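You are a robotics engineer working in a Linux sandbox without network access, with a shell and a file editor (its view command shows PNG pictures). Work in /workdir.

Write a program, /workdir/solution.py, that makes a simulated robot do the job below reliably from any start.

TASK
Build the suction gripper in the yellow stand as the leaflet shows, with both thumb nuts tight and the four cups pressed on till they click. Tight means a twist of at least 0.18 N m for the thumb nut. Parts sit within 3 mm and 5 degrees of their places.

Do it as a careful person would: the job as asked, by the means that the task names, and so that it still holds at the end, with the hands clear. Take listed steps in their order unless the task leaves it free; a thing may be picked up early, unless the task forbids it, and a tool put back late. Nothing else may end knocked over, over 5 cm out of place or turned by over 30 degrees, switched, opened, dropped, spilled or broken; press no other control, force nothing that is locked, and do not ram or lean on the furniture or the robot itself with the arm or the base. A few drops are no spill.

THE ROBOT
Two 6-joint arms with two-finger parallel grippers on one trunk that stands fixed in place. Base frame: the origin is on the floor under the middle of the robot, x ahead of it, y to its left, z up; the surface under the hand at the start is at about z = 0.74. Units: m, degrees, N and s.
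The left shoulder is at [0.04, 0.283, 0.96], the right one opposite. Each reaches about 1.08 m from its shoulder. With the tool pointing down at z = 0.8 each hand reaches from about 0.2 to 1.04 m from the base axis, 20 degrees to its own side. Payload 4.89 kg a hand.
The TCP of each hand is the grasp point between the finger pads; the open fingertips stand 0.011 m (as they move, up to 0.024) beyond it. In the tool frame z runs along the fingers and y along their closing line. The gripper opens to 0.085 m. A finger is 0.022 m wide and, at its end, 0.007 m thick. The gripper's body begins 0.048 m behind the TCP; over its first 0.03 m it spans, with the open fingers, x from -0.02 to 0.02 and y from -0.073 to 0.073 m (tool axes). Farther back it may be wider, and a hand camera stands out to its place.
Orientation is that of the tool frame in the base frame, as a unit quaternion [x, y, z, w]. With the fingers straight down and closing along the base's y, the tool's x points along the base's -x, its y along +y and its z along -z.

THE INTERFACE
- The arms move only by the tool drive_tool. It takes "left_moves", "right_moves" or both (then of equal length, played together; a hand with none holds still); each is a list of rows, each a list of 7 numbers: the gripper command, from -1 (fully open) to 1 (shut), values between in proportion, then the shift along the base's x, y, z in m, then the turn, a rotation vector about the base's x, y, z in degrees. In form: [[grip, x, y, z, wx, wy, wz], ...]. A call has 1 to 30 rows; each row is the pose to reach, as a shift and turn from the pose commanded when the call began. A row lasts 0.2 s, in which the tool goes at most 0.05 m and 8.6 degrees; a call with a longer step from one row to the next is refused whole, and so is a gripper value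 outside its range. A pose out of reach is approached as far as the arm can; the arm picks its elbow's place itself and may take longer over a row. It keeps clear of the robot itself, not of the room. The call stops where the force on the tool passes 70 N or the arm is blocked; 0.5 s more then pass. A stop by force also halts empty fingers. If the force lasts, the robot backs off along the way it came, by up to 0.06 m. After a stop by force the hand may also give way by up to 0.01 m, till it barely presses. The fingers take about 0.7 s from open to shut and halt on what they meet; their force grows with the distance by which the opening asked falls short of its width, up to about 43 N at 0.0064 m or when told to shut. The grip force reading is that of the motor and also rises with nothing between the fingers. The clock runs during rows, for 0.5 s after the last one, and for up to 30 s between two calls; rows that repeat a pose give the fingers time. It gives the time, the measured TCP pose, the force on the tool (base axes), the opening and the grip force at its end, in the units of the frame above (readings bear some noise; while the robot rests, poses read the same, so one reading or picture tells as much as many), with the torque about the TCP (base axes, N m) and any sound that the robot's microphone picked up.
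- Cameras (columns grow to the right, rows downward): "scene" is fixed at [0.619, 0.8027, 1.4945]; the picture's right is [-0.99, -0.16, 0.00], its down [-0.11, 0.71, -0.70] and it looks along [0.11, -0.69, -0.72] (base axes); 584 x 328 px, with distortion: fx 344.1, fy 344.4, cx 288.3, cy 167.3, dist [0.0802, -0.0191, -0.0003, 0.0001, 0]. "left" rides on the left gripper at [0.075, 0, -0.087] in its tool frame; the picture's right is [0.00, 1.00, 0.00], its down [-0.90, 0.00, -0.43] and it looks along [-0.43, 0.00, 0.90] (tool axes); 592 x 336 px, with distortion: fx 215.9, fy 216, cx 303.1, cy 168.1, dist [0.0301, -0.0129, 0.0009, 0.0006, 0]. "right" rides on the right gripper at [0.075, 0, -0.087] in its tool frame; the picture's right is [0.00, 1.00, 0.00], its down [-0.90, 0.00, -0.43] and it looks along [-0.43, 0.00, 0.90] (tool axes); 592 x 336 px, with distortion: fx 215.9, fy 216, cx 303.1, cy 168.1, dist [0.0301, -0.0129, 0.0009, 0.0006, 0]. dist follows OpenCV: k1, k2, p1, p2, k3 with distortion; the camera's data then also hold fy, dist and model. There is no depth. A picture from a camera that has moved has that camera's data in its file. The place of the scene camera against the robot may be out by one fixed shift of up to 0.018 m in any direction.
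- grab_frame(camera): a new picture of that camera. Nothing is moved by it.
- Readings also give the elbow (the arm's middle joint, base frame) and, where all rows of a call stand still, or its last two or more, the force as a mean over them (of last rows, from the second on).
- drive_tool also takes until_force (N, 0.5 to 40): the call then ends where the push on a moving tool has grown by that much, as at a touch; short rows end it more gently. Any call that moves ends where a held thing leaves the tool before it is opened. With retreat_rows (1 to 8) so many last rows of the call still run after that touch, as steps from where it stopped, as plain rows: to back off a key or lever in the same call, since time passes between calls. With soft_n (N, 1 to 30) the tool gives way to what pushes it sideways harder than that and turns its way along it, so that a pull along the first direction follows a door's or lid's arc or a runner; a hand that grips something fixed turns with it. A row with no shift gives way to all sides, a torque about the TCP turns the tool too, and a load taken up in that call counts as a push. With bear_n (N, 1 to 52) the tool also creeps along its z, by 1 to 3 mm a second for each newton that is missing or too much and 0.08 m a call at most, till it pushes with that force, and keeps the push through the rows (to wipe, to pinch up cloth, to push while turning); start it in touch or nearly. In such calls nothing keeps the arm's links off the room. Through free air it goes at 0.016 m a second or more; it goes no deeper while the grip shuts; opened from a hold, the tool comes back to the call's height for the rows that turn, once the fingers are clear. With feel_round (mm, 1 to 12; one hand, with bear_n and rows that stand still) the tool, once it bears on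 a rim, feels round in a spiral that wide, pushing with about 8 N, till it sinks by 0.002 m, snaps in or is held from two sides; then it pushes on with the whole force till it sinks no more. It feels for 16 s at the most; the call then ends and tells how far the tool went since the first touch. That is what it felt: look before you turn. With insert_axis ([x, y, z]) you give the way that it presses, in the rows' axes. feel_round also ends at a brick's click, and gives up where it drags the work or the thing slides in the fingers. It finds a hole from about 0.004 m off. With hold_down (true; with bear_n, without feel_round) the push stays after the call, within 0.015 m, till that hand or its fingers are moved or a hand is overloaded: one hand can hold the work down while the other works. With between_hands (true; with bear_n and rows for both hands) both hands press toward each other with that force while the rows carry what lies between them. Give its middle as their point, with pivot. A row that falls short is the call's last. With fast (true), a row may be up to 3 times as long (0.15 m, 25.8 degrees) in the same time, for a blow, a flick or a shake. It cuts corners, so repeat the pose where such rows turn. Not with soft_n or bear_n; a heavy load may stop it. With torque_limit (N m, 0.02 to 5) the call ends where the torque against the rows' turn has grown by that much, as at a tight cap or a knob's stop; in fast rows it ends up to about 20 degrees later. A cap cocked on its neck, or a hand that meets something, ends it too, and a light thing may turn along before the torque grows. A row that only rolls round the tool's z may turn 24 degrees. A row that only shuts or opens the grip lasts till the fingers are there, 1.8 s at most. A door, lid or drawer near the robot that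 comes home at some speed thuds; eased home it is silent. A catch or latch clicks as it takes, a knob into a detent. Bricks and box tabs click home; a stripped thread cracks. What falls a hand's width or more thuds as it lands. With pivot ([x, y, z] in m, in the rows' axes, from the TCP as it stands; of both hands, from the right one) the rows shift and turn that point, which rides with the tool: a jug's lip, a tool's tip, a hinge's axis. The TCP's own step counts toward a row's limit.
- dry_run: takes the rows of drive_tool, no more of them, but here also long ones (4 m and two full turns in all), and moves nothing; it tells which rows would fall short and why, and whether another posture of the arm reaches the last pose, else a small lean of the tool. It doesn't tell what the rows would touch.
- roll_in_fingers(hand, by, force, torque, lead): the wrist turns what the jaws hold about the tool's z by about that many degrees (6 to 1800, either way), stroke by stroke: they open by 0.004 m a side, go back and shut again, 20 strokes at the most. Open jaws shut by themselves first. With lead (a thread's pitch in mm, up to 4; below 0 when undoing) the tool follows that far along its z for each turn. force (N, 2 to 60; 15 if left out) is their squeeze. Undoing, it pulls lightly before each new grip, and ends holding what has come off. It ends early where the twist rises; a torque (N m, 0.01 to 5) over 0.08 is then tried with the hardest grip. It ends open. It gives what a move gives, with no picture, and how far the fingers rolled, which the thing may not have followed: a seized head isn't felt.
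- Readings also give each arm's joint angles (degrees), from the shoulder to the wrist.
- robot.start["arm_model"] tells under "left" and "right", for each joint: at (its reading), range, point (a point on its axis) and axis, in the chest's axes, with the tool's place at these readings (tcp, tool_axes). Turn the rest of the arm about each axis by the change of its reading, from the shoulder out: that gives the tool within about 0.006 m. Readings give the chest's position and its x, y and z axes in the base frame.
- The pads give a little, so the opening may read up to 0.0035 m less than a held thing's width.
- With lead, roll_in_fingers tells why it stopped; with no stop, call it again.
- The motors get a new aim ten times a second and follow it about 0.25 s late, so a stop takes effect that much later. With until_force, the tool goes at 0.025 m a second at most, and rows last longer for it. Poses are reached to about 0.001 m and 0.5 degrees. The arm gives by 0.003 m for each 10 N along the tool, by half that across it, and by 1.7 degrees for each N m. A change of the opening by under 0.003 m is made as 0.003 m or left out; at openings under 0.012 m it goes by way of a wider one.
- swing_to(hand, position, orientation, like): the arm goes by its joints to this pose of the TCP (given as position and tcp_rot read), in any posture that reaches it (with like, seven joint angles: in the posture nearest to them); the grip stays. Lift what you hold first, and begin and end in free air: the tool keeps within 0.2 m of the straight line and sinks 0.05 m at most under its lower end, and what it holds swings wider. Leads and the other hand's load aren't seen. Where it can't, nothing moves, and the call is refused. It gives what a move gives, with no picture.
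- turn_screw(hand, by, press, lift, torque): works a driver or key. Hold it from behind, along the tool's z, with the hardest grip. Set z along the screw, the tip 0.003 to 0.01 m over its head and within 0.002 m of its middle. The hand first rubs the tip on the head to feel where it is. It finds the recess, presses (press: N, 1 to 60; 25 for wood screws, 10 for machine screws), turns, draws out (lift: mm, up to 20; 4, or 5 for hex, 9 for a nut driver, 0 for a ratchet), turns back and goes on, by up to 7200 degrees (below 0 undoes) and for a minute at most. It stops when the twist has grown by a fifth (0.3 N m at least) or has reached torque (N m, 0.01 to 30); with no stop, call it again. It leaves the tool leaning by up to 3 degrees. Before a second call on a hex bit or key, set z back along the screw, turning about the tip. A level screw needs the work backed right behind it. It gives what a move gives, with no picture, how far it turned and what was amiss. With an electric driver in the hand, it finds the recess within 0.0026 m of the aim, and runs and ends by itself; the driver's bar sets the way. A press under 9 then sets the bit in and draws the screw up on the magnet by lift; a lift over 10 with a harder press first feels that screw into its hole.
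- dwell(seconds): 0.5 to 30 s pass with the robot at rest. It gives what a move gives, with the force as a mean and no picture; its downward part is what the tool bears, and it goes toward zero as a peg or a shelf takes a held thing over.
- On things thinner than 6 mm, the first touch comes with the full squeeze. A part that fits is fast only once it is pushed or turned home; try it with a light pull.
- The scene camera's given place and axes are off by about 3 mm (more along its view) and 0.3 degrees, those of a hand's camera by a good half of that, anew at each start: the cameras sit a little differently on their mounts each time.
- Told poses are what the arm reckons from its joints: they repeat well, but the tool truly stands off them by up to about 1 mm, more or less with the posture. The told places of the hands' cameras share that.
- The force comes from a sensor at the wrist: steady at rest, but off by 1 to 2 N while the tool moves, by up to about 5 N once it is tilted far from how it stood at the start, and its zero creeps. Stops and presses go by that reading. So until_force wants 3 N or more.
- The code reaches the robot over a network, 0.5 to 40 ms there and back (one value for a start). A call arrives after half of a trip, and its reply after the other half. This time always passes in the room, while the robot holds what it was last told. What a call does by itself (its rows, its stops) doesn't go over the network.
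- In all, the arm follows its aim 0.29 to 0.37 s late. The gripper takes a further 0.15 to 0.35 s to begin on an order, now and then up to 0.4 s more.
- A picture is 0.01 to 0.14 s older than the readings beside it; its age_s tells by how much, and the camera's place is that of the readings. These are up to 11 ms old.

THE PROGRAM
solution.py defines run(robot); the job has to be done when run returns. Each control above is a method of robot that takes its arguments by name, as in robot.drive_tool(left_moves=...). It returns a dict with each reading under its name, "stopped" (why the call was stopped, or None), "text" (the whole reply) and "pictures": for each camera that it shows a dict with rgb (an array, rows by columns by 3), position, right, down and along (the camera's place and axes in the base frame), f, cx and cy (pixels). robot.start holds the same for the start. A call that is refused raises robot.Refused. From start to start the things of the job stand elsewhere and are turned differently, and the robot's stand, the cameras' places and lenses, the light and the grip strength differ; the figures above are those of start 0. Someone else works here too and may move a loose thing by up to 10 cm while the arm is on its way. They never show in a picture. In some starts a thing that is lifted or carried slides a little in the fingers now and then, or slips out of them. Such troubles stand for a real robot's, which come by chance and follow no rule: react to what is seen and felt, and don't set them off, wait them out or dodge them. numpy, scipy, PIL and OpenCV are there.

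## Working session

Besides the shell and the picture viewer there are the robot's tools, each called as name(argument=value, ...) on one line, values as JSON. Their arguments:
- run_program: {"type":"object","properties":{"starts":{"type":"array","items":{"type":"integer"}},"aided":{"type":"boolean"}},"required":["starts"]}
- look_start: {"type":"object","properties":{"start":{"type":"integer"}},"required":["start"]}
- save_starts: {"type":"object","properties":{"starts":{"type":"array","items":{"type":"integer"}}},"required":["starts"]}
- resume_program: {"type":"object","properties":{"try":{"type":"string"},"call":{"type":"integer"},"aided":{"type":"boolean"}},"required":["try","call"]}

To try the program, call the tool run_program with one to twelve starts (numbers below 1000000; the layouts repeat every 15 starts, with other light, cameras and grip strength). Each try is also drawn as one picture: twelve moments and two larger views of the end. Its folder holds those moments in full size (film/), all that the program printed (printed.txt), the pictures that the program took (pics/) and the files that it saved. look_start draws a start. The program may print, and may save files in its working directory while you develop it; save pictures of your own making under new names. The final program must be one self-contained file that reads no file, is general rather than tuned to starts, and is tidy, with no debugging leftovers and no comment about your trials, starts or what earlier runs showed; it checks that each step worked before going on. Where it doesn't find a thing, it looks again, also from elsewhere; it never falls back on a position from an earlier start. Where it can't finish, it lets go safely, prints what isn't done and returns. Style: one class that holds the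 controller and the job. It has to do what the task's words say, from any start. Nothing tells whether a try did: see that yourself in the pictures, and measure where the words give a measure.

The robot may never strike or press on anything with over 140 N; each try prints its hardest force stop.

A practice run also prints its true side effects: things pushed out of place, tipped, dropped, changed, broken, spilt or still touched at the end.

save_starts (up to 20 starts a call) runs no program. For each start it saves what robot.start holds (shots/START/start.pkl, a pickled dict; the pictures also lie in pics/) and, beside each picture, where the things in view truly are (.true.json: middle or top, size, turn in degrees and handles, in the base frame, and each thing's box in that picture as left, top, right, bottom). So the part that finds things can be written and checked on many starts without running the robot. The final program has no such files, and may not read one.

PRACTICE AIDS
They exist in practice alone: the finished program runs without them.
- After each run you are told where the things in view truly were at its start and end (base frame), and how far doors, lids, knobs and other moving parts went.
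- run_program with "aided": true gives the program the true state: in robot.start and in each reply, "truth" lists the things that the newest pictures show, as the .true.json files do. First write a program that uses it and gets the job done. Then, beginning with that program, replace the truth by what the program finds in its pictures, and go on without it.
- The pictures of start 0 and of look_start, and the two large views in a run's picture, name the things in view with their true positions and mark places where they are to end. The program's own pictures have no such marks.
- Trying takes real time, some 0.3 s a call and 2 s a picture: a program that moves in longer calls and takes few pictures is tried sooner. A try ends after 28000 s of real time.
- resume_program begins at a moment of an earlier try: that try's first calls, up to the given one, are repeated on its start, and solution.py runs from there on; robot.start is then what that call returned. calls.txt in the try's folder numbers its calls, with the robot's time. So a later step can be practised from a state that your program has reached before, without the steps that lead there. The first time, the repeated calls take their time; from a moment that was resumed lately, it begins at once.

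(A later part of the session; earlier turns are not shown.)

run_program(starts=[400,401,402,403,404,405,406,407,408,409,410,411])

```text
start 400: the program ran to its end; ended at 877 s after 343 calls; force stops 0; side effects: none; picture: runs/049_start400/film.png
truly, at the start (base frame, m): ejector housing middle [0.927, 0.457, 0.777], turned -87.0 degrees; ejector cartridge middle [0.737, -0.083, 0.759], turned 76.0 degrees; ejector cartridge middle [0.968, 0.234, 0.759], turned -142.0 degrees; silencer middle [0.965, 0.12, 0.759], turned 116.0 degrees; gasket middle [0.758, 0.454, 0.756], turned -112.0 degrees; cup bar middle [0.707, 0.204, 0.756], turned 74.0 degrees; bronze strainer middle [0.769, -0.188, 0.75], turned 11.0 degrees; bronze strainer middle [0.754, -0.156, 0.75], turned 97.0 degrees; bronze strainer middle [0.978, 0.069, 0.75], turned -93.0 degrees; bronze strainer middle [0.666, -0.12, 0.75], turned 127.0 degrees; thumb nut middle [1.056, 0.495, 0.753], turned 139.0 degrees; thumb nut middle [0.783, 0.631, 0.753], turned 77.0 degrees; bellows cup middle [0.665, 0.004, 0.76], turned 99.0 degrees; bellows cup middle [0.663, -0.067, 0.76], turned -52.0 degrees; bellows cup middle [0.758, 0.008, 0.76], turned 136.0 degrees; bellows cup middle [0.791, -0.073, 0.76], turned -75.0 degrees
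truly, at the end (base frame, m): ejector housing middle [0.85, 0.209, 0.789], turned -90.0 degrees; gasket middle [0.85, 0.209, 0.794], turned -90.0 degrees; cup bar middle [0.851, 0.209, 0.812], turned 90.0 degrees; bronze strainer middle [0.85, 0.107, 0.83], turned -34.0 degrees; bronze strainer middle [0.851, 0.175, 0.83], turned 97.0 degrees; thumb nut middle [0.85, 0.141, 0.827], turned 104.0 degrees; bellows cup middle [0.851, 0.243, 0.839], turned 94.0 degrees; bellows cup middle [0.851, 0.175, 0.839], turned -84.0 degrees; bellows cup middle [0.851, 0.311, 0.839], turned 139.0 degrees; bellows cup middle [0.851, 0.107, 0.839], turned -76.0 degrees; gasket rest middle [0.758, 0.454, 0.747], turned -112.0 degrees; medium green post middle [0.865, -0.542, 0.782], turned -90.0 degrees; short red post middle [0.865, -0.608, 0.77], turned -90.0 degrees

start 401: the program ran to its end; ended at 928 s after 368 calls; force stops 0; side effects: none; picture: runs/049_start401/film.png
truly, at the start (base frame, m): ejector housing middle [0.97, 0.363, 0.777], turned 38.0 degrees; ejector cartridge middle [0.734, -0.283, 0.759], turned -171.0 degrees; ejector cartridge middle [0.976, -0.181, 0.759], turned -162.0 degrees; silencer middle [1.05, -0.286, 0.759], turned -51.0 degrees; gasket middle [0.822, 0.278, 0.756], turned -103.0 degrees; cup bar middle [0.723, 0.023, 0.756], turned -92.0 degrees; bronze strainer middle [0.662, -0.014, 0.75], turned 54.0 degrees; bronze strainer middle [0.73, -0.225, 0.75], turned 56.0 degrees; bronze strainer middle [0.869, -0.139, 0.75], turned -81.0 degrees; bronze strainer middle [0.655, -0.125, 0.75], turned -80.0 degrees; thumb nut middle [0.9, 0.127, 0.753], turned -140.0 degrees; thumb nut middle [0.701, 0.237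, 0.753], turned -43.0 degrees; bellows cup middle [0.637, 0.14, 0.76], turned -103.0 degrees; bellows cup middle [0.805, -0.14, 0.76], turned -143.0 degrees; bellows cup middle [0.666, -0.291, 0.76], turned -148.0 degrees; bellows cup middle [0.956, -0.109, 0.76], turned -49.0 degrees
truly, at the end (base frame, m): ejector housing middle [0.85, 0.01, 0.789], turned -90.0 degrees; gasket middle [0.85, 0.009, 0.794], turned -90.0 degrees; cup bar middle [0.85, 0.01, 0.812], turned -90.0 degrees; bronze strainer middle [0.849, 0.112, 0.83], turned 54.0 degrees; bronze strainer middle [0.85, -0.092, 0.83], turned 86.0 degrees; bronze strainer middle [0.85, -0.023, 0.83], turned -81.0 degrees; bronze strainer middle [0.85, 0.044, 0.83], turned -110.0 degrees; thumb nut middle [0.85, -0.058, 0.827], turned -171.0 degrees; thumb nut middle [0.85, 0.078, 0.827], turned -70.0 degrees; bellows cup middle [0.849, 0.112, 0.839], turned -133.0 degrees; bellows cup middle [0.85, -0.024, 0.839], turned -124.0 degrees; bellows cup middle [0.85, -0.092, 0.839], turned -67.0 degrees; bellows cup middle [0.849, 0.044, 0.839], turned -18.0 degrees; orange plug middle [0.695, 0.602, 0.747], turned 171.0 degrees; green plug middle [0.66, 0.672, 0.747], turned 171.0 degrees; black plug middle [0.765, 0.597, 0.747], turned 171.0 degrees

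start 402: the program ran to its end; ended at 1099 s after 476 calls; force stops 0; side effects: none; picture: runs/049_start402/film.png
truly, at the start (base frame, m): ejector housing middle [0.956, 0.303, 0.777], turned 121.0 degrees; ejector cartridge middle [1.028, -0.36, 0.759], turned -16.0 degrees; ejector cartridge middle [1.032, -0.186, 0.759], turned 128.0 degrees; silencer middle [0.775, -0.247, 0.759], turned 119.0 degrees; gasket middle [0.832, 0.298, 0.756], turned -86.0 degrees; cup bar middle [0.695, 0.202, 0.756], turned 103.0 degrees; bronze strainer middle [0.86, 0.032, 0.758], turned -75.0 degrees; bronze strainer middle [0.713, -0.198, 0.75], turned 163.0 degrees; bronze strainer middle [1.043, -0.279, 0.75], turned -134.0 degrees; bronze strainer middle [0.794, 0.042, 0.75], turned 148.0 degrees; thumb nut middle [0.807, 0.427, 0.753], turned -141.0 degrees; thumb nut middle [0.737, 0.037, 0.753], turned 71.0 degrees; bellows cup middle [0.714, -0.087, 0.76], turned -114.0 degrees; bellows cup middle [0.995, 0.033, 0.76], turned -118.0 degrees; bellows cup middle [0.734, -0.334, 0.76], turned -114.0 degrees; bellows cup middle [0.64, -0.323, 0.76], turned -49.0 degrees
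truly, at the end (base frame, m): ejector housing middle [0.85, 0.009, 0.789], turned 90.0 degrees; gasket middle [0.85, 0.01, 0.794], turned -90.0 degrees; cup bar middle [0.85, 0.01, 0.812], turned 90.0 degrees; bronze strainer middle [0.85, 0.111, 0.83], turned -74.0 degrees; bronze strainer middle [0.849, -0.024, 0.83], turned -152.0 degrees; bronze strainer middle [0.85, -0.092, 0.83], turned 136.0 degrees; bronze strainer middle [0.849, 0.043, 0.83], turned 147.0 degrees; thumb nut middle [0.85, 0.077, 0.827], turned -168.0 degrees; thumb nut middle [0.85, -0.059, 0.827], turned 43.0 degrees; bellows cup middle [0.85, 0.044, 0.839], turned -123.0 degrees; bellows cup middle [0.85, 0.112, 0.839], turned -77.0 degrees; bellows cup middle [0.85, -0.092, 0.839], turned -37.0 degrees; bellows cup middle [0.85, -0.024, 0.839], turned 11.0 degrees; gasket rest middle [0.832, 0.298, 0.747], turned -86.0 degrees

start 403: the program ran to its end; ended at 1066 s after 464 calls; force stops 0; side effects: none; picture: runs/049_start403/film.png
truly, at the start (base frame, m): ejector housing middle [0.701, 0.261, 0.777], turned 97.0 degrees; ejector cartridge middle [1.002, -0.272, 0.759], turned 1.0 degrees; ejector cartridge middle [0.948, -0.285, 0.759], turned 62.0 degrees; silencer middle [0.73, 0.066, 0.759], turned 125.0 degrees; gasket middle [0.844, 0.346, 0.756], turned -78.0 degrees; cup bar middle [0.961, 0.07, 0.756], turned -101.0 degrees; bronze strainer middle [0.747, -0.005, 0.75], turned 153.0 degrees; bronze strainer middle [0.799, -0.059, 0.75], turned 123.0 degrees; bronze strainer middle [0.813, -0.267, 0.75], turned 7.0 degrees; bronze strainer middle [0.861, -0.293, 0.75], turned 110.0 degrees; thumb nut middle [0.717, 0.387, 0.753], turned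 -86.0 degrees; thumb nut middle [0.854, 0.486, 0.753], turned 123.0 degrees; bellows cup middle [0.671, 0.115, 0.76], turned -132.0 degrees; bellows cup middle [0.664, -0.071, 0.76], turned 90.0 degrees; bellows cup middle [0.734, -0.063, 0.76], turned 64.0 degrees; bellows cup middle [0.994, -0.21, 0.76], turned -79.0 degrees
truly, at the end (base frame, m): ejector housing middle [0.85, 0.11, 0.789], turned 90.0 degrees; gasket middle [0.85, 0.111, 0.794], turned -91.0 degrees; cup bar middle [0.85, 0.111, 0.812], turned -91.0 degrees; bronze strainer middle [0.85, 0.145, 0.83], turned 122.0 degrees; bronze strainer middle [0.85, 0.077, 0.83], turned 82.0 degrees; bronze strainer middle [0.85, 0.008, 0.83], turned -161.0 degrees; thumb nut middle [0.85, 0.042, 0.827], turned 74.0 degrees; thumb nut middle [0.85, 0.178, 0.827], turned -23.0 degrees; bellows cup middle [0.851, 0.213, 0.839], turned -133.0 degrees; bellows cup middle [0.85, 0.077, 0.839], turned 73.0 degrees; bellows cup middle [0.85, 0.145, 0.839], turned 17.0 degrees; bellows cup middle [0.849, 0.009, 0.839], turned -49.0 degrees; orange plug middle [0.695, 0.703, 0.747], turned 171.0 degrees; gasket rest middle [0.844, 0.346, 0.747], turned -78.0 degrees; black plug middle [0.765, 0.698, 0.747], turned 171.0 degrees; green plug middle [0.66, 0.773, 0.747], turned 171.0 degrees

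start 404: the program ran to its end; ended at 918 s after 363 calls; force stops 0; side effects: none; picture: runs/049_start404/film.png
truly, at the start (base frame, m): ejector housing middle [0.931, 0.251, 0.777], turned 119.0 degrees; ejector cartridge middle [0.776, -0.223, 0.759], turned 25.0 degrees; ejector cartridge middle [0.78, 0.172, 0.759], turned 148.0 degrees; silencer middle [0.951, 0.111, 0.759], turned -141.0 degrees; gasket middle [0.756, 0.404, 0.756], turned -116.0 degrees; cup bar middle [0.717, 0.172, 0.756], turned -91.0 degrees; bronze strainer middle [0.776, -0.14, 0.75], turned 75.0 degrees; bronze strainer middle [0.977, -0.214, 0.75], turned -159.0 degrees; bronze strainer middle [0.855, 0.101, 0.758], turned 102.0 degrees; bronze strainer middle [0.656, -0.167, 0.75], turned -129.0 degrees; thumb nut middle [0.659, 0.106, 0.753], turned -91.0 degrees; thumb nut middle [0.655, 0.316, 0.753], turned -140.0 degrees; bellows cup middle [0.717, -0.036, 0.76], turned 21.0 degrees; bellows cup middle [0.954, 0.025, 0.76], turned -137.0 degrees; bellows cup middle [0.8, -0.038, 0.76], turned -13.0 degrees; bellows cup middle [0.786, -0.295, 0.76], turned -103.0 degrees
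truly, at the end (base frame, m): ejector housing middle [0.85, 0.11, 0.789], turned 90.0 degrees; gasket middle [0.85, 0.11, 0.794], turned -90.0 degrees; cup bar middle [0.85, 0.11, 0.812], turned -90.0 degrees; bronze strainer middle [0.85, 0.143, 0.83], turned 14.0 degrees; bronze strainer middle [0.85, 0.008, 0.83], turned -84.0 degrees; bronze strainer middle [0.85, 0.076, 0.83], turned -129.0 degrees; thumb nut middle [0.85, 0.042, 0.827], turned -116.0 degrees; thumb nut middle [0.85, 0.178, 0.827], turned -166.0 degrees; bellows cup middle [0.851, 0.144, 0.839], turned -10.0 degrees; bellows cup middle [0.851, 0.212, 0.839], turned -131.0 degrees; bellows cup middle [0.85, 0.076, 0.839], turned 18.0 degrees; bellows cup middle [0.85, 0.008, 0.839], turned -16.0 degrees; gasket rest middle [0.756, 0.404, 0.747], turned -116.0 degrees; medium green post middle [0.865, -0.642, 0.782], turned -90.0 degrees

start 405: the program ran to its end; ended at 856 s after 345 calls; force stops 0; side effects: none; picture: runs/049_start405/film.png
truly, at the start (base frame, m): ejector housing middle [0.906, 0.318, 0.777], turned 86.0 degrees; ejector cartridge middle [0.963, 0.034, 0.759], turned 144.0 degrees; ejector cartridge middle [0.721, -0.079, 0.759], turned 118.0 degrees; silencer middle [0.987, -0.103, 0.759], turned -165.0 degrees; gasket middle [0.783, 0.418, 0.756], turned -96.0 degrees; cup bar middle [0.717, 0.091, 0.756], turned 89.0 degrees; bronze strainer middle [0.789, -0.291, 0.75], turned 144.0 degrees; bronze strainer middle [0.939, 0.159, 0.75], turned 27.0 degrees; bronze strainer middle [0.679, -0.147, 0.75], turned 10.0 degrees; bronze strainer middle [0.867, -0.044, 0.75], turned 15.0 degrees; thumb nut middle [0.904, 0.486, 0.753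], turned -138.0 degrees; thumb nut middle [1.008, 0.217, 0.753], turned 132.0 degrees; bellows cup middle [0.638, 0.125, 0.76], turned 144.0 degrees; bellows cup middle [0.656, -0.066, 0.76], turned -85.0 degrees; bellows cup middle [0.787, -0.083, 0.76], turned 50.0 degrees; bellows cup middle [0.764, -0.188, 0.76], turned -42.0 degrees
truly, at the end (base frame, m): ejector housing middle [0.85, 0.11, 0.789], turned 90.0 degrees; gasket middle [0.85, 0.11, 0.794], turned -90.0 degrees; cup bar middle [0.85, 0.11, 0.812], turned 90.0 degrees; bronze strainer middle [0.85, 0.008, 0.83], turned -126.0 degrees; bronze strainer middle [0.851, 0.076, 0.83], turned -20.0 degrees; thumb nut middle [0.85, 0.178, 0.827], turned -165.0 degrees; thumb nut middle [0.85, 0.042, 0.827], turned 100.0 degrees; bellows cup middle [0.851, 0.212, 0.839], turned 120.0 degrees; bellows cup middle [0.85, 0.144, 0.839], turned -149.0 degrees; bellows cup middle [0.85, 0.076, 0.839], turned 4.0 degrees; bellows cup middle [0.85, 0.008, 0.839], turned -74.0 degrees; gasket rest middle [0.784, 0.418, 0.747], turned -96.0 degrees; medium green post middle [0.865, -0.642, 0.782], turned -90.0 degrees

start 406: the program ran to its end; ended at 964 s after 396 calls; force stops 0; side effects: none; picture: runs/049_start406/film.png
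truly, at the start (base frame, m): ejector housing middle [0.916, 0.337, 0.777], turned 105.0 degrees; ejector cartridge middle [0.69, -0.36, 0.759], turned 7.0 degrees; ejector cartridge middle [0.895, -0.241, 0.764], turned -2.0 degrees; silencer middle [0.732, -0.133, 0.759], turned 72.0 degrees; gasket middle [0.766, 0.291, 0.756], turned -111.0 degrees; cup bar middle [0.668, 0.1, 0.756], turned -89.0 degrees; bronze strainer middle [0.88, 0.202, 0.75], turned -56.0 degrees; bronze strainer middle [0.867, 0.066, 0.758], turned -33.0 degrees; bronze strainer middle [0.934, -0.069, 0.75], turned 147.0 degrees; bronze strainer middle [0.987, -0.145, 0.75], turned 87.0 degrees; thumb nut middle [0.676, 0.302, 0.753], turned -131.0 degrees; thumb nut middle [0.996, 0.125, 0.753], turned 133.0 degrees; bellows cup middle [0.715, -0.289, 0.76], turned -24.0 degrees; bellows cup middle [0.68, -0.102, 0.76], turned -176.0 degrees; bellows cup middle [1.0, -0.051, 0.76], turned 98.0 degrees; bellows cup middle [0.675, -0.228, 0.76], turned 178.0 degrees
truly, at the end (base frame, m): ejector housing middle [0.85, 0.06, 0.789], turned 90.0 degrees; gasket middle [0.85, 0.06, 0.794], turned -91.0 degrees; cup bar middle [0.85, 0.059, 0.812], turned -91.0 degrees; bronze strainer middle [0.851, 0.093, 0.83], turned -41.0 degrees; bronze strainer middle [0.85, 0.025, 0.83], turned -139.0 degrees; bronze strainer middle [0.849, -0.042, 0.83], turned 11.0 degrees; thumb nut middle [0.85, 0.128, 0.827], turned -159.0 degrees; thumb nut middle [0.85, -0.008, 0.827], turned 105.0 degrees; bellows cup middle [0.849, -0.043, 0.839], turned 65.0 degrees; bellows cup middle [0.85, 0.093, 0.839], turned 170.0 degrees; bellows cup middle [0.851, 0.161, 0.839], turned 126.0 degrees; bellows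 cup middle [0.85, 0.025, 0.839], turned 173.0 degrees; gasket rest middle [0.766, 0.291, 0.747], turned -111.0 degrees

start 407: the program ran to its end; ended at 912 s after 360 calls; force stops 0; side effects: none; picture: runs/049_start407/film.png
truly, at the start (base frame, m): ejector housing middle [0.948, 0.313, 0.777], turned -74.0 degrees; ejector cartridge middle [0.692, -0.26, 0.759], turned -122.0 degrees; ejector cartridge middle [0.797, -0.244, 0.759], turned 44.0 degrees; silencer middle [1.013, -0.001, 0.759], turned -12.0 degrees; gasket middle [0.808, 0.264, 0.756], turned -99.0 degrees; cup bar middle [0.713, 0.043, 0.756], turned -90.0 degrees; bronze strainer middle [0.944, 0.033, 0.75], turned -40.0 degrees; bronze strainer middle [1.042, -0.291, 0.75], turned -93.0 degrees; bronze strainer middle [0.765, -0.079, 0.75], turned -51.0 degrees; bronze strainer middle [0.915, -0.147, 0.75], turned -104.0 degrees; thumb nut middle [0.668, 0.273, 0.753], turned 6.0 degrees; thumb nut middle [0.723, 0.201, 0.753], turned 23.0 degrees; bellows cup middle [0.78, -0.39, 0.76], turned 55.0 degrees; bellows cup middle [0.775, 0.001, 0.76], turned 87.0 degrees; bellows cup middle [0.641, 0.056, 0.76], turned -176.0 degrees; bellows cup middle [0.786, -0.185, 0.76], turned 84.0 degrees
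truly, at the end (base frame, m): ejector housing middle [0.85, 0.01, 0.789], turned -90.0 degrees; gasket middle [0.85, 0.011, 0.794], turned -90.0 degrees; cup bar middle [0.85, 0.011, 0.812], turned -90.0 degrees; bronze strainer middle [0.85, 0.113, 0.83], turned 35.0 degrees; bronze strainer middle [0.85, -0.091, 0.83], turned 177.0 degrees; bronze strainer middle [0.85, 0.046, 0.83], turned -96.0 degrees; bronze strainer middle [0.85, -0.023, 0.83], turned -105.0 degrees; thumb nut middle [0.85, 0.078, 0.827], turned -22.0 degrees; thumb nut middle [0.85, -0.058, 0.827], turned -11.0 degrees; bellows cup middle [0.85, -0.091, 0.839], turned 113.0 degrees; bellows cup middle [0.85, 0.045, 0.839], turned 15.0 degrees; bellows cup middle [0.85, 0.113, 0.839], turned 163.0 degrees; bellows cup middle [0.85, -0.023, 0.839], turned 120.0 degrees; orange plug middle [0.695, 0.603, 0.747], turned 171.0 degrees; black plug middle [0.765, 0.598, 0.747], turned 171.0 degrees; gasket rest middle [0.809, 0.264, 0.747], turned -99.0 degrees

start 408: the program ran to its end; ended at 908 s after 348 calls; force stops 0; side effects: none; picture: runs/049_start408/film.png
truly, at the start (base frame, m): ejector housing middle [0.952, 0.283, 0.777], turned 92.0 degrees; ejector cartridge middle [0.778, -0.382, 0.759], turned 139.0 degrees; ejector cartridge middle [0.702, -0.325, 0.759], turned -61.0 degrees; silencer middle [0.77, 0.06, 0.759], turned -70.0 degrees; gasket middle [0.764, 0.305, 0.756], turned -84.0 degrees; cup bar middle [0.692, 0.018, 0.756], turned -81.0 degrees; bronze strainer middle [0.947, -0.066, 0.75], turned 99.0 degrees; bronze strainer middle [0.707, -0.267, 0.75], turned -98.0 degrees; bronze strainer middle [0.844, 0.03, 0.758], turned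 120.0 degrees; bronze strainer middle [0.782, -0.245, 0.75], turned 125.0 degrees; thumb nut middle [0.657, 0.299, 0.753], turned -109.0 degrees; thumb nut middle [0.685, 0.193, 0.753], turned -80.0 degrees; bellows cup middle [1.017, -0.221, 0.76], turned -23.0 degrees; bellows cup middle [0.942, -0.126, 0.76], turned 121.0 degrees; bellows cup middle [0.776, -0.183, 0.76], turned 101.0 degrees; bellows cup middle [0.666, -0.209, 0.76], turned 176.0 degrees
truly, at the end (base frame, m): ejector housing middle [0.85, 0.009, 0.789], turned 90.0 degrees; gasket middle [0.85, 0.01, 0.794], turned -90.0 degrees; cup bar middle [0.85, 0.01, 0.812], turned -90.0 degrees; bronze strainer middle [0.851, 0.044, 0.83], turned 113.0 degrees; bronze strainer middle [0.85, -0.092, 0.83], turned -24.0 degrees; bronze strainer middle [0.851, 0.112, 0.83], turned 75.0 degrees; bronze strainer middle [0.85, -0.024, 0.83], turned -175.0 degrees; thumb nut middle [0.85, 0.077, 0.827], turned -134.0 degrees; thumb nut middle [0.85, -0.059, 0.827], turned -107.0 degrees; bellows cup middle [0.849, -0.092, 0.839], turned 23.0 degrees; bellows cup middle [0.851, 0.112, 0.839], turned -178.0 degrees; bellows cup middle [0.851, 0.044, 0.839], turned 69.0 degrees; bellows cup middle [0.85, -0.024, 0.839], turned -127.0 degrees; gasket rest middle [0.764, 0.305, 0.747], turned -84.0 degrees

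start 409: the program ran to its end; ended at 1016 s after 425 calls; force stops 0; side effects: none; picture: runs/049_start409/film.png
truly, at the start (base frame, m): ejector housing middle [0.961, 0.437, 0.777], turned 41.0 degrees; ejector cartridge middle [0.959, 0.08, 0.759], turned 87.0 degrees; ejector cartridge middle [0.787, -0.281, 0.759], turned -19.0 degrees; silencer middle [0.652, -0.07, 0.759], turned -143.0 degrees; gasket middle [0.815, 0.325, 0.756], turned -90.0 degrees; cup bar middle [0.739, 0.114, 0.756], turned -83.0 degrees; bronze strainer middle [0.722, -0.319, 0.75], turned -126.0 degrees; bronze strainer middle [0.688, -0.262, 0.75], turned 158.0 degrees; bronze strainer middle [0.724, -0.182, 0.75], turned -100.0 degrees; bronze strainer middle [0.826, -0.352, 0.75], turned -160.0 degrees; thumb nut middle [0.938, 0.2, 0.753], turned 59.0 degrees; thumb nut middle [0.689, 0.34, 0.753], turned 132.0 degrees; bellows cup middle [0.912, 0.097, 0.76], turned -94.0 degrees; bellows cup middle [0.861, -0.09, 0.76], turned -15.0 degrees; bellows cup middle [0.67, -0.182, 0.76], turned 40.0 degrees; bellows cup middle [0.791, -0.128, 0.76], turned 16.0 degrees
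truly, at the end (base frame, m): ejector housing middle [0.85, 0.059, 0.789], turned -90.0 degrees; gasket middle [0.85, 0.059, 0.794], turned -90.0 degrees; cup bar middle [0.85, 0.059, 0.812], turned -89.0 degrees; bronze strainer middle [0.85, 0.025, 0.83], turned -34.0 degrees; bronze strainer middle [0.85, 0.093, 0.83], turned -135.0 degrees; bronze strainer middle [0.849, 0.161, 0.83], turned -166.0 degrees; bronze strainer middle [0.852, -0.042, 0.83], turned -69.0 degrees; thumb nut middle [0.85, -0.009, 0.827], turned 29.0 degrees; thumb nut middle [0.85, 0.127, 0.827], turned 106.0 degrees; bellows cup middle [0.849, 0.161, 0.839], turned -169.0 degrees; bellows cup middle [0.85, 0.093, 0.839], turned -41.0 degrees; bellows cup middle [0.852, -0.043, 0.839], turned 87.0 degrees; bellows cup middle [0.851, 0.025, 0.839], turned 80.0 degrees; gasket rest middle [0.816, 0.324, 0.747], turned -89.0 degrees

start 410: the program ran to its end; ended at 905 s after 367 calls; force stops 0; side effects: none; picture: runs/049_start410/film.png
truly, at the start (base frame, m): ejector housing middle [0.957, 0.294, 0.777], turned 13.0 degrees; ejector cartridge middle [0.788, -0.274, 0.759], turned -158.0 degrees; ejector cartridge middle [0.696, -0.39, 0.759], turned -18.0 degrees; silencer middle [0.981, -0.344, 0.759], turned 0.0 degrees; gasket middle [0.794, 0.246, 0.756], turned -74.0 degrees; cup bar middle [0.699, 0.042, 0.756], turned -88.0 degrees; bronze strainer middle [0.763, 0.112, 0.75], turned 129.0 degrees; bronze strainer middle [0.831, -0.146, 0.75], turned -25.0 degrees; bronze strainer middle [0.869, -0.389, 0.75], turned -130.0 degrees; bronze strainer middle [0.753, -0.116, 0.75], turned 77.0 degrees; thumb nut middle [0.658, 0.264, 0.753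], turned 106.0 degrees; thumb nut middle [0.905, 0.113, 0.753], turned 142.0 degrees; bellows cup middle [0.663, -0.247, 0.76], turned 136.0 degrees; bellows cup middle [0.951, -0.118, 0.76], turned -80.0 degrees; bellows cup middle [0.977, -0.047, 0.76], turned -140.0 degrees; bellows cup middle [0.738, -0.301, 0.76], turned 109.0 degrees
truly, at the end (base frame, m): ejector housing middle [0.85, 0.01, 0.789], turned -90.0 degrees; gasket middle [0.85, 0.01, 0.794], turned -90.0 degrees; cup bar middle [0.85, 0.01, 0.812], turned -90.0 degrees; bronze strainer middle [0.849, 0.112, 0.83], turned 54.0 degrees; bronze strainer middle [0.849, 0.044, 0.83], turned 47.0 degrees; thumb nut middle [0.85, 0.078, 0.827], turned 80.0 degrees; thumb nut middle [0.85, -0.058, 0.827], turned 109.0 degrees; bellows cup middle [0.85, -0.024, 0.839], turned -149.0 degrees; bellows cup middle [0.849, 0.044, 0.839], turned -21.0 degrees; bellows cup middle [0.849, 0.112, 0.839], turned -109.0 degrees; bellows cup middle [0.85, -0.092, 0.839], turned 153.0 degrees; gasket rest middle [0.793, 0.246, 0.747], turned -74.0 degrees

start 411: the program ran to its end; ended at 920 s after 378 calls; force stops 0; side effects: none; picture: runs/049_start411/film.png
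truly, at the start (base frame, m): ejector housing middle [0.949, 0.351, 0.777], turned 83.0 degrees; ejector cartridge middle [0.975, -0.261, 0.759], turned 69.0 degrees; ejector cartridge middle [0.747, -0.048, 0.759], turned 168.0 degrees; silencer middle [0.707, -0.196, 0.759], turned 105.0 degrees; gasket middle [0.755, 0.231, 0.756], turned -75.0 degrees; cup bar middle [0.68, 0.002, 0.756], turned -90.0 degrees; bronze strainer middle [0.683, -0.319, 0.75], turned -107.0 degrees; bronze strainer middle [0.86, 0.05, 0.758], turned -11.0 degrees; bronze strainer middle [0.786, -0.257, 0.75], turned 110.0 degrees; bronze strainer middle [0.766, -0.34, 0.75], turned -32.0 degrees; thumb nut middle [0.71, 0.358, 0.753], turned 13.0 degrees; thumb nut middle [1.007, 0.146, 0.753], turned 54.0 degrees; bellows cup middle [0.76, 0.103, 0.76], turned -75.0 degrees; bellows cup middle [0.85, -0.409, 0.76], turned -147.0 degrees; bellows cup middle [0.943, 0.064, 0.76], turned 146.0 degrees; bellows cup middle [0.946, -0.109, 0.76], turned 58.0 degrees
truly, at the end (base frame, m): ejector housing middle [0.85, 0.01, 0.789], turned -90.0 degrees; gasket middle [0.849, 0.01, 0.794], turned -90.0 degrees; cup bar middle [0.85, 0.011, 0.812], turned -90.0 degrees; bronze strainer middle [0.85, -0.023, 0.83], turned -16.0 degrees; bronze strainer middle [0.849, 0.112, 0.83], turned -97.0 degrees; bronze strainer middle [0.849, 0.045, 0.83], turned -175.0 degrees; bronze strainer middle [0.85, -0.091, 0.83], turned -2.0 degrees; thumb nut middle [0.85, 0.078, 0.827], turned -16.0 degrees; thumb nut middle [0.85, -0.058, 0.827], turned 26.0 degrees; bellows cup middle [0.849, 0.113, 0.839], turned -119.0 degrees; bellows cup middle [0.85, -0.091, 0.839], turned -70.0 degrees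; bellows cup middle [0.849, 0.045, 0.839], turned 74.0 degrees; bellows cup middle [0.85, -0.023, 0.839], turned 92.0 degrees; orange plug middle [0.695, 0.603, 0.747], turned 171.0 degrees; green plug middle [0.66, 0.673, 0.747], turned 171.0 degrees; black plug middle [0.765, 0.598, 0.747], turned 171.0 degrees
```

```bash
cd /workdir && for s in 400 401 402 403 404 405 406 407 408 409 410 411; do echo "== $s: $(cat runs/049_start$s/printed.txt | head -5)"; ls runs/049_start$s | tr '\n' ' '; echo; done; head -5 runs/049_start400/calls.txt
```

```text
== 400: 
calls.txt film film.png pics printed.txt solution.py 
== 401: 
calls.txt film film.png pics printed.txt solution.py 
== 402: 
calls.txt film film.png pics printed.txt solution.py 
== 403: 
calls.txt film film.png pics printed.txt solution.py 
== 404: 
calls.txt film film.png pics printed.txt solution.py 
== 405: 
calls.txt film film.png pics printed.txt solution.py 
== 406: 
calls.txt film film.png pics printed.txt solution.py 
== 407: 
calls.txt film film.png pics printed.txt solution.py 
== 408: 
calls.txt film film.png pics printed.txt solution.py 
== 409: 
calls.txt film film.png pics printed.txt solution.py 
== 410: 
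calls.txt film film.png pics printed.txt solution.py 
== 411: 
calls.txt film film.png pics printed.txt solution.py 
1 2.1 s drive_tool
2 4.1 s drive_tool
3 4.2 s grab_frame
4 6.0 s drive_tool
5 6.0 s grab_frame
```

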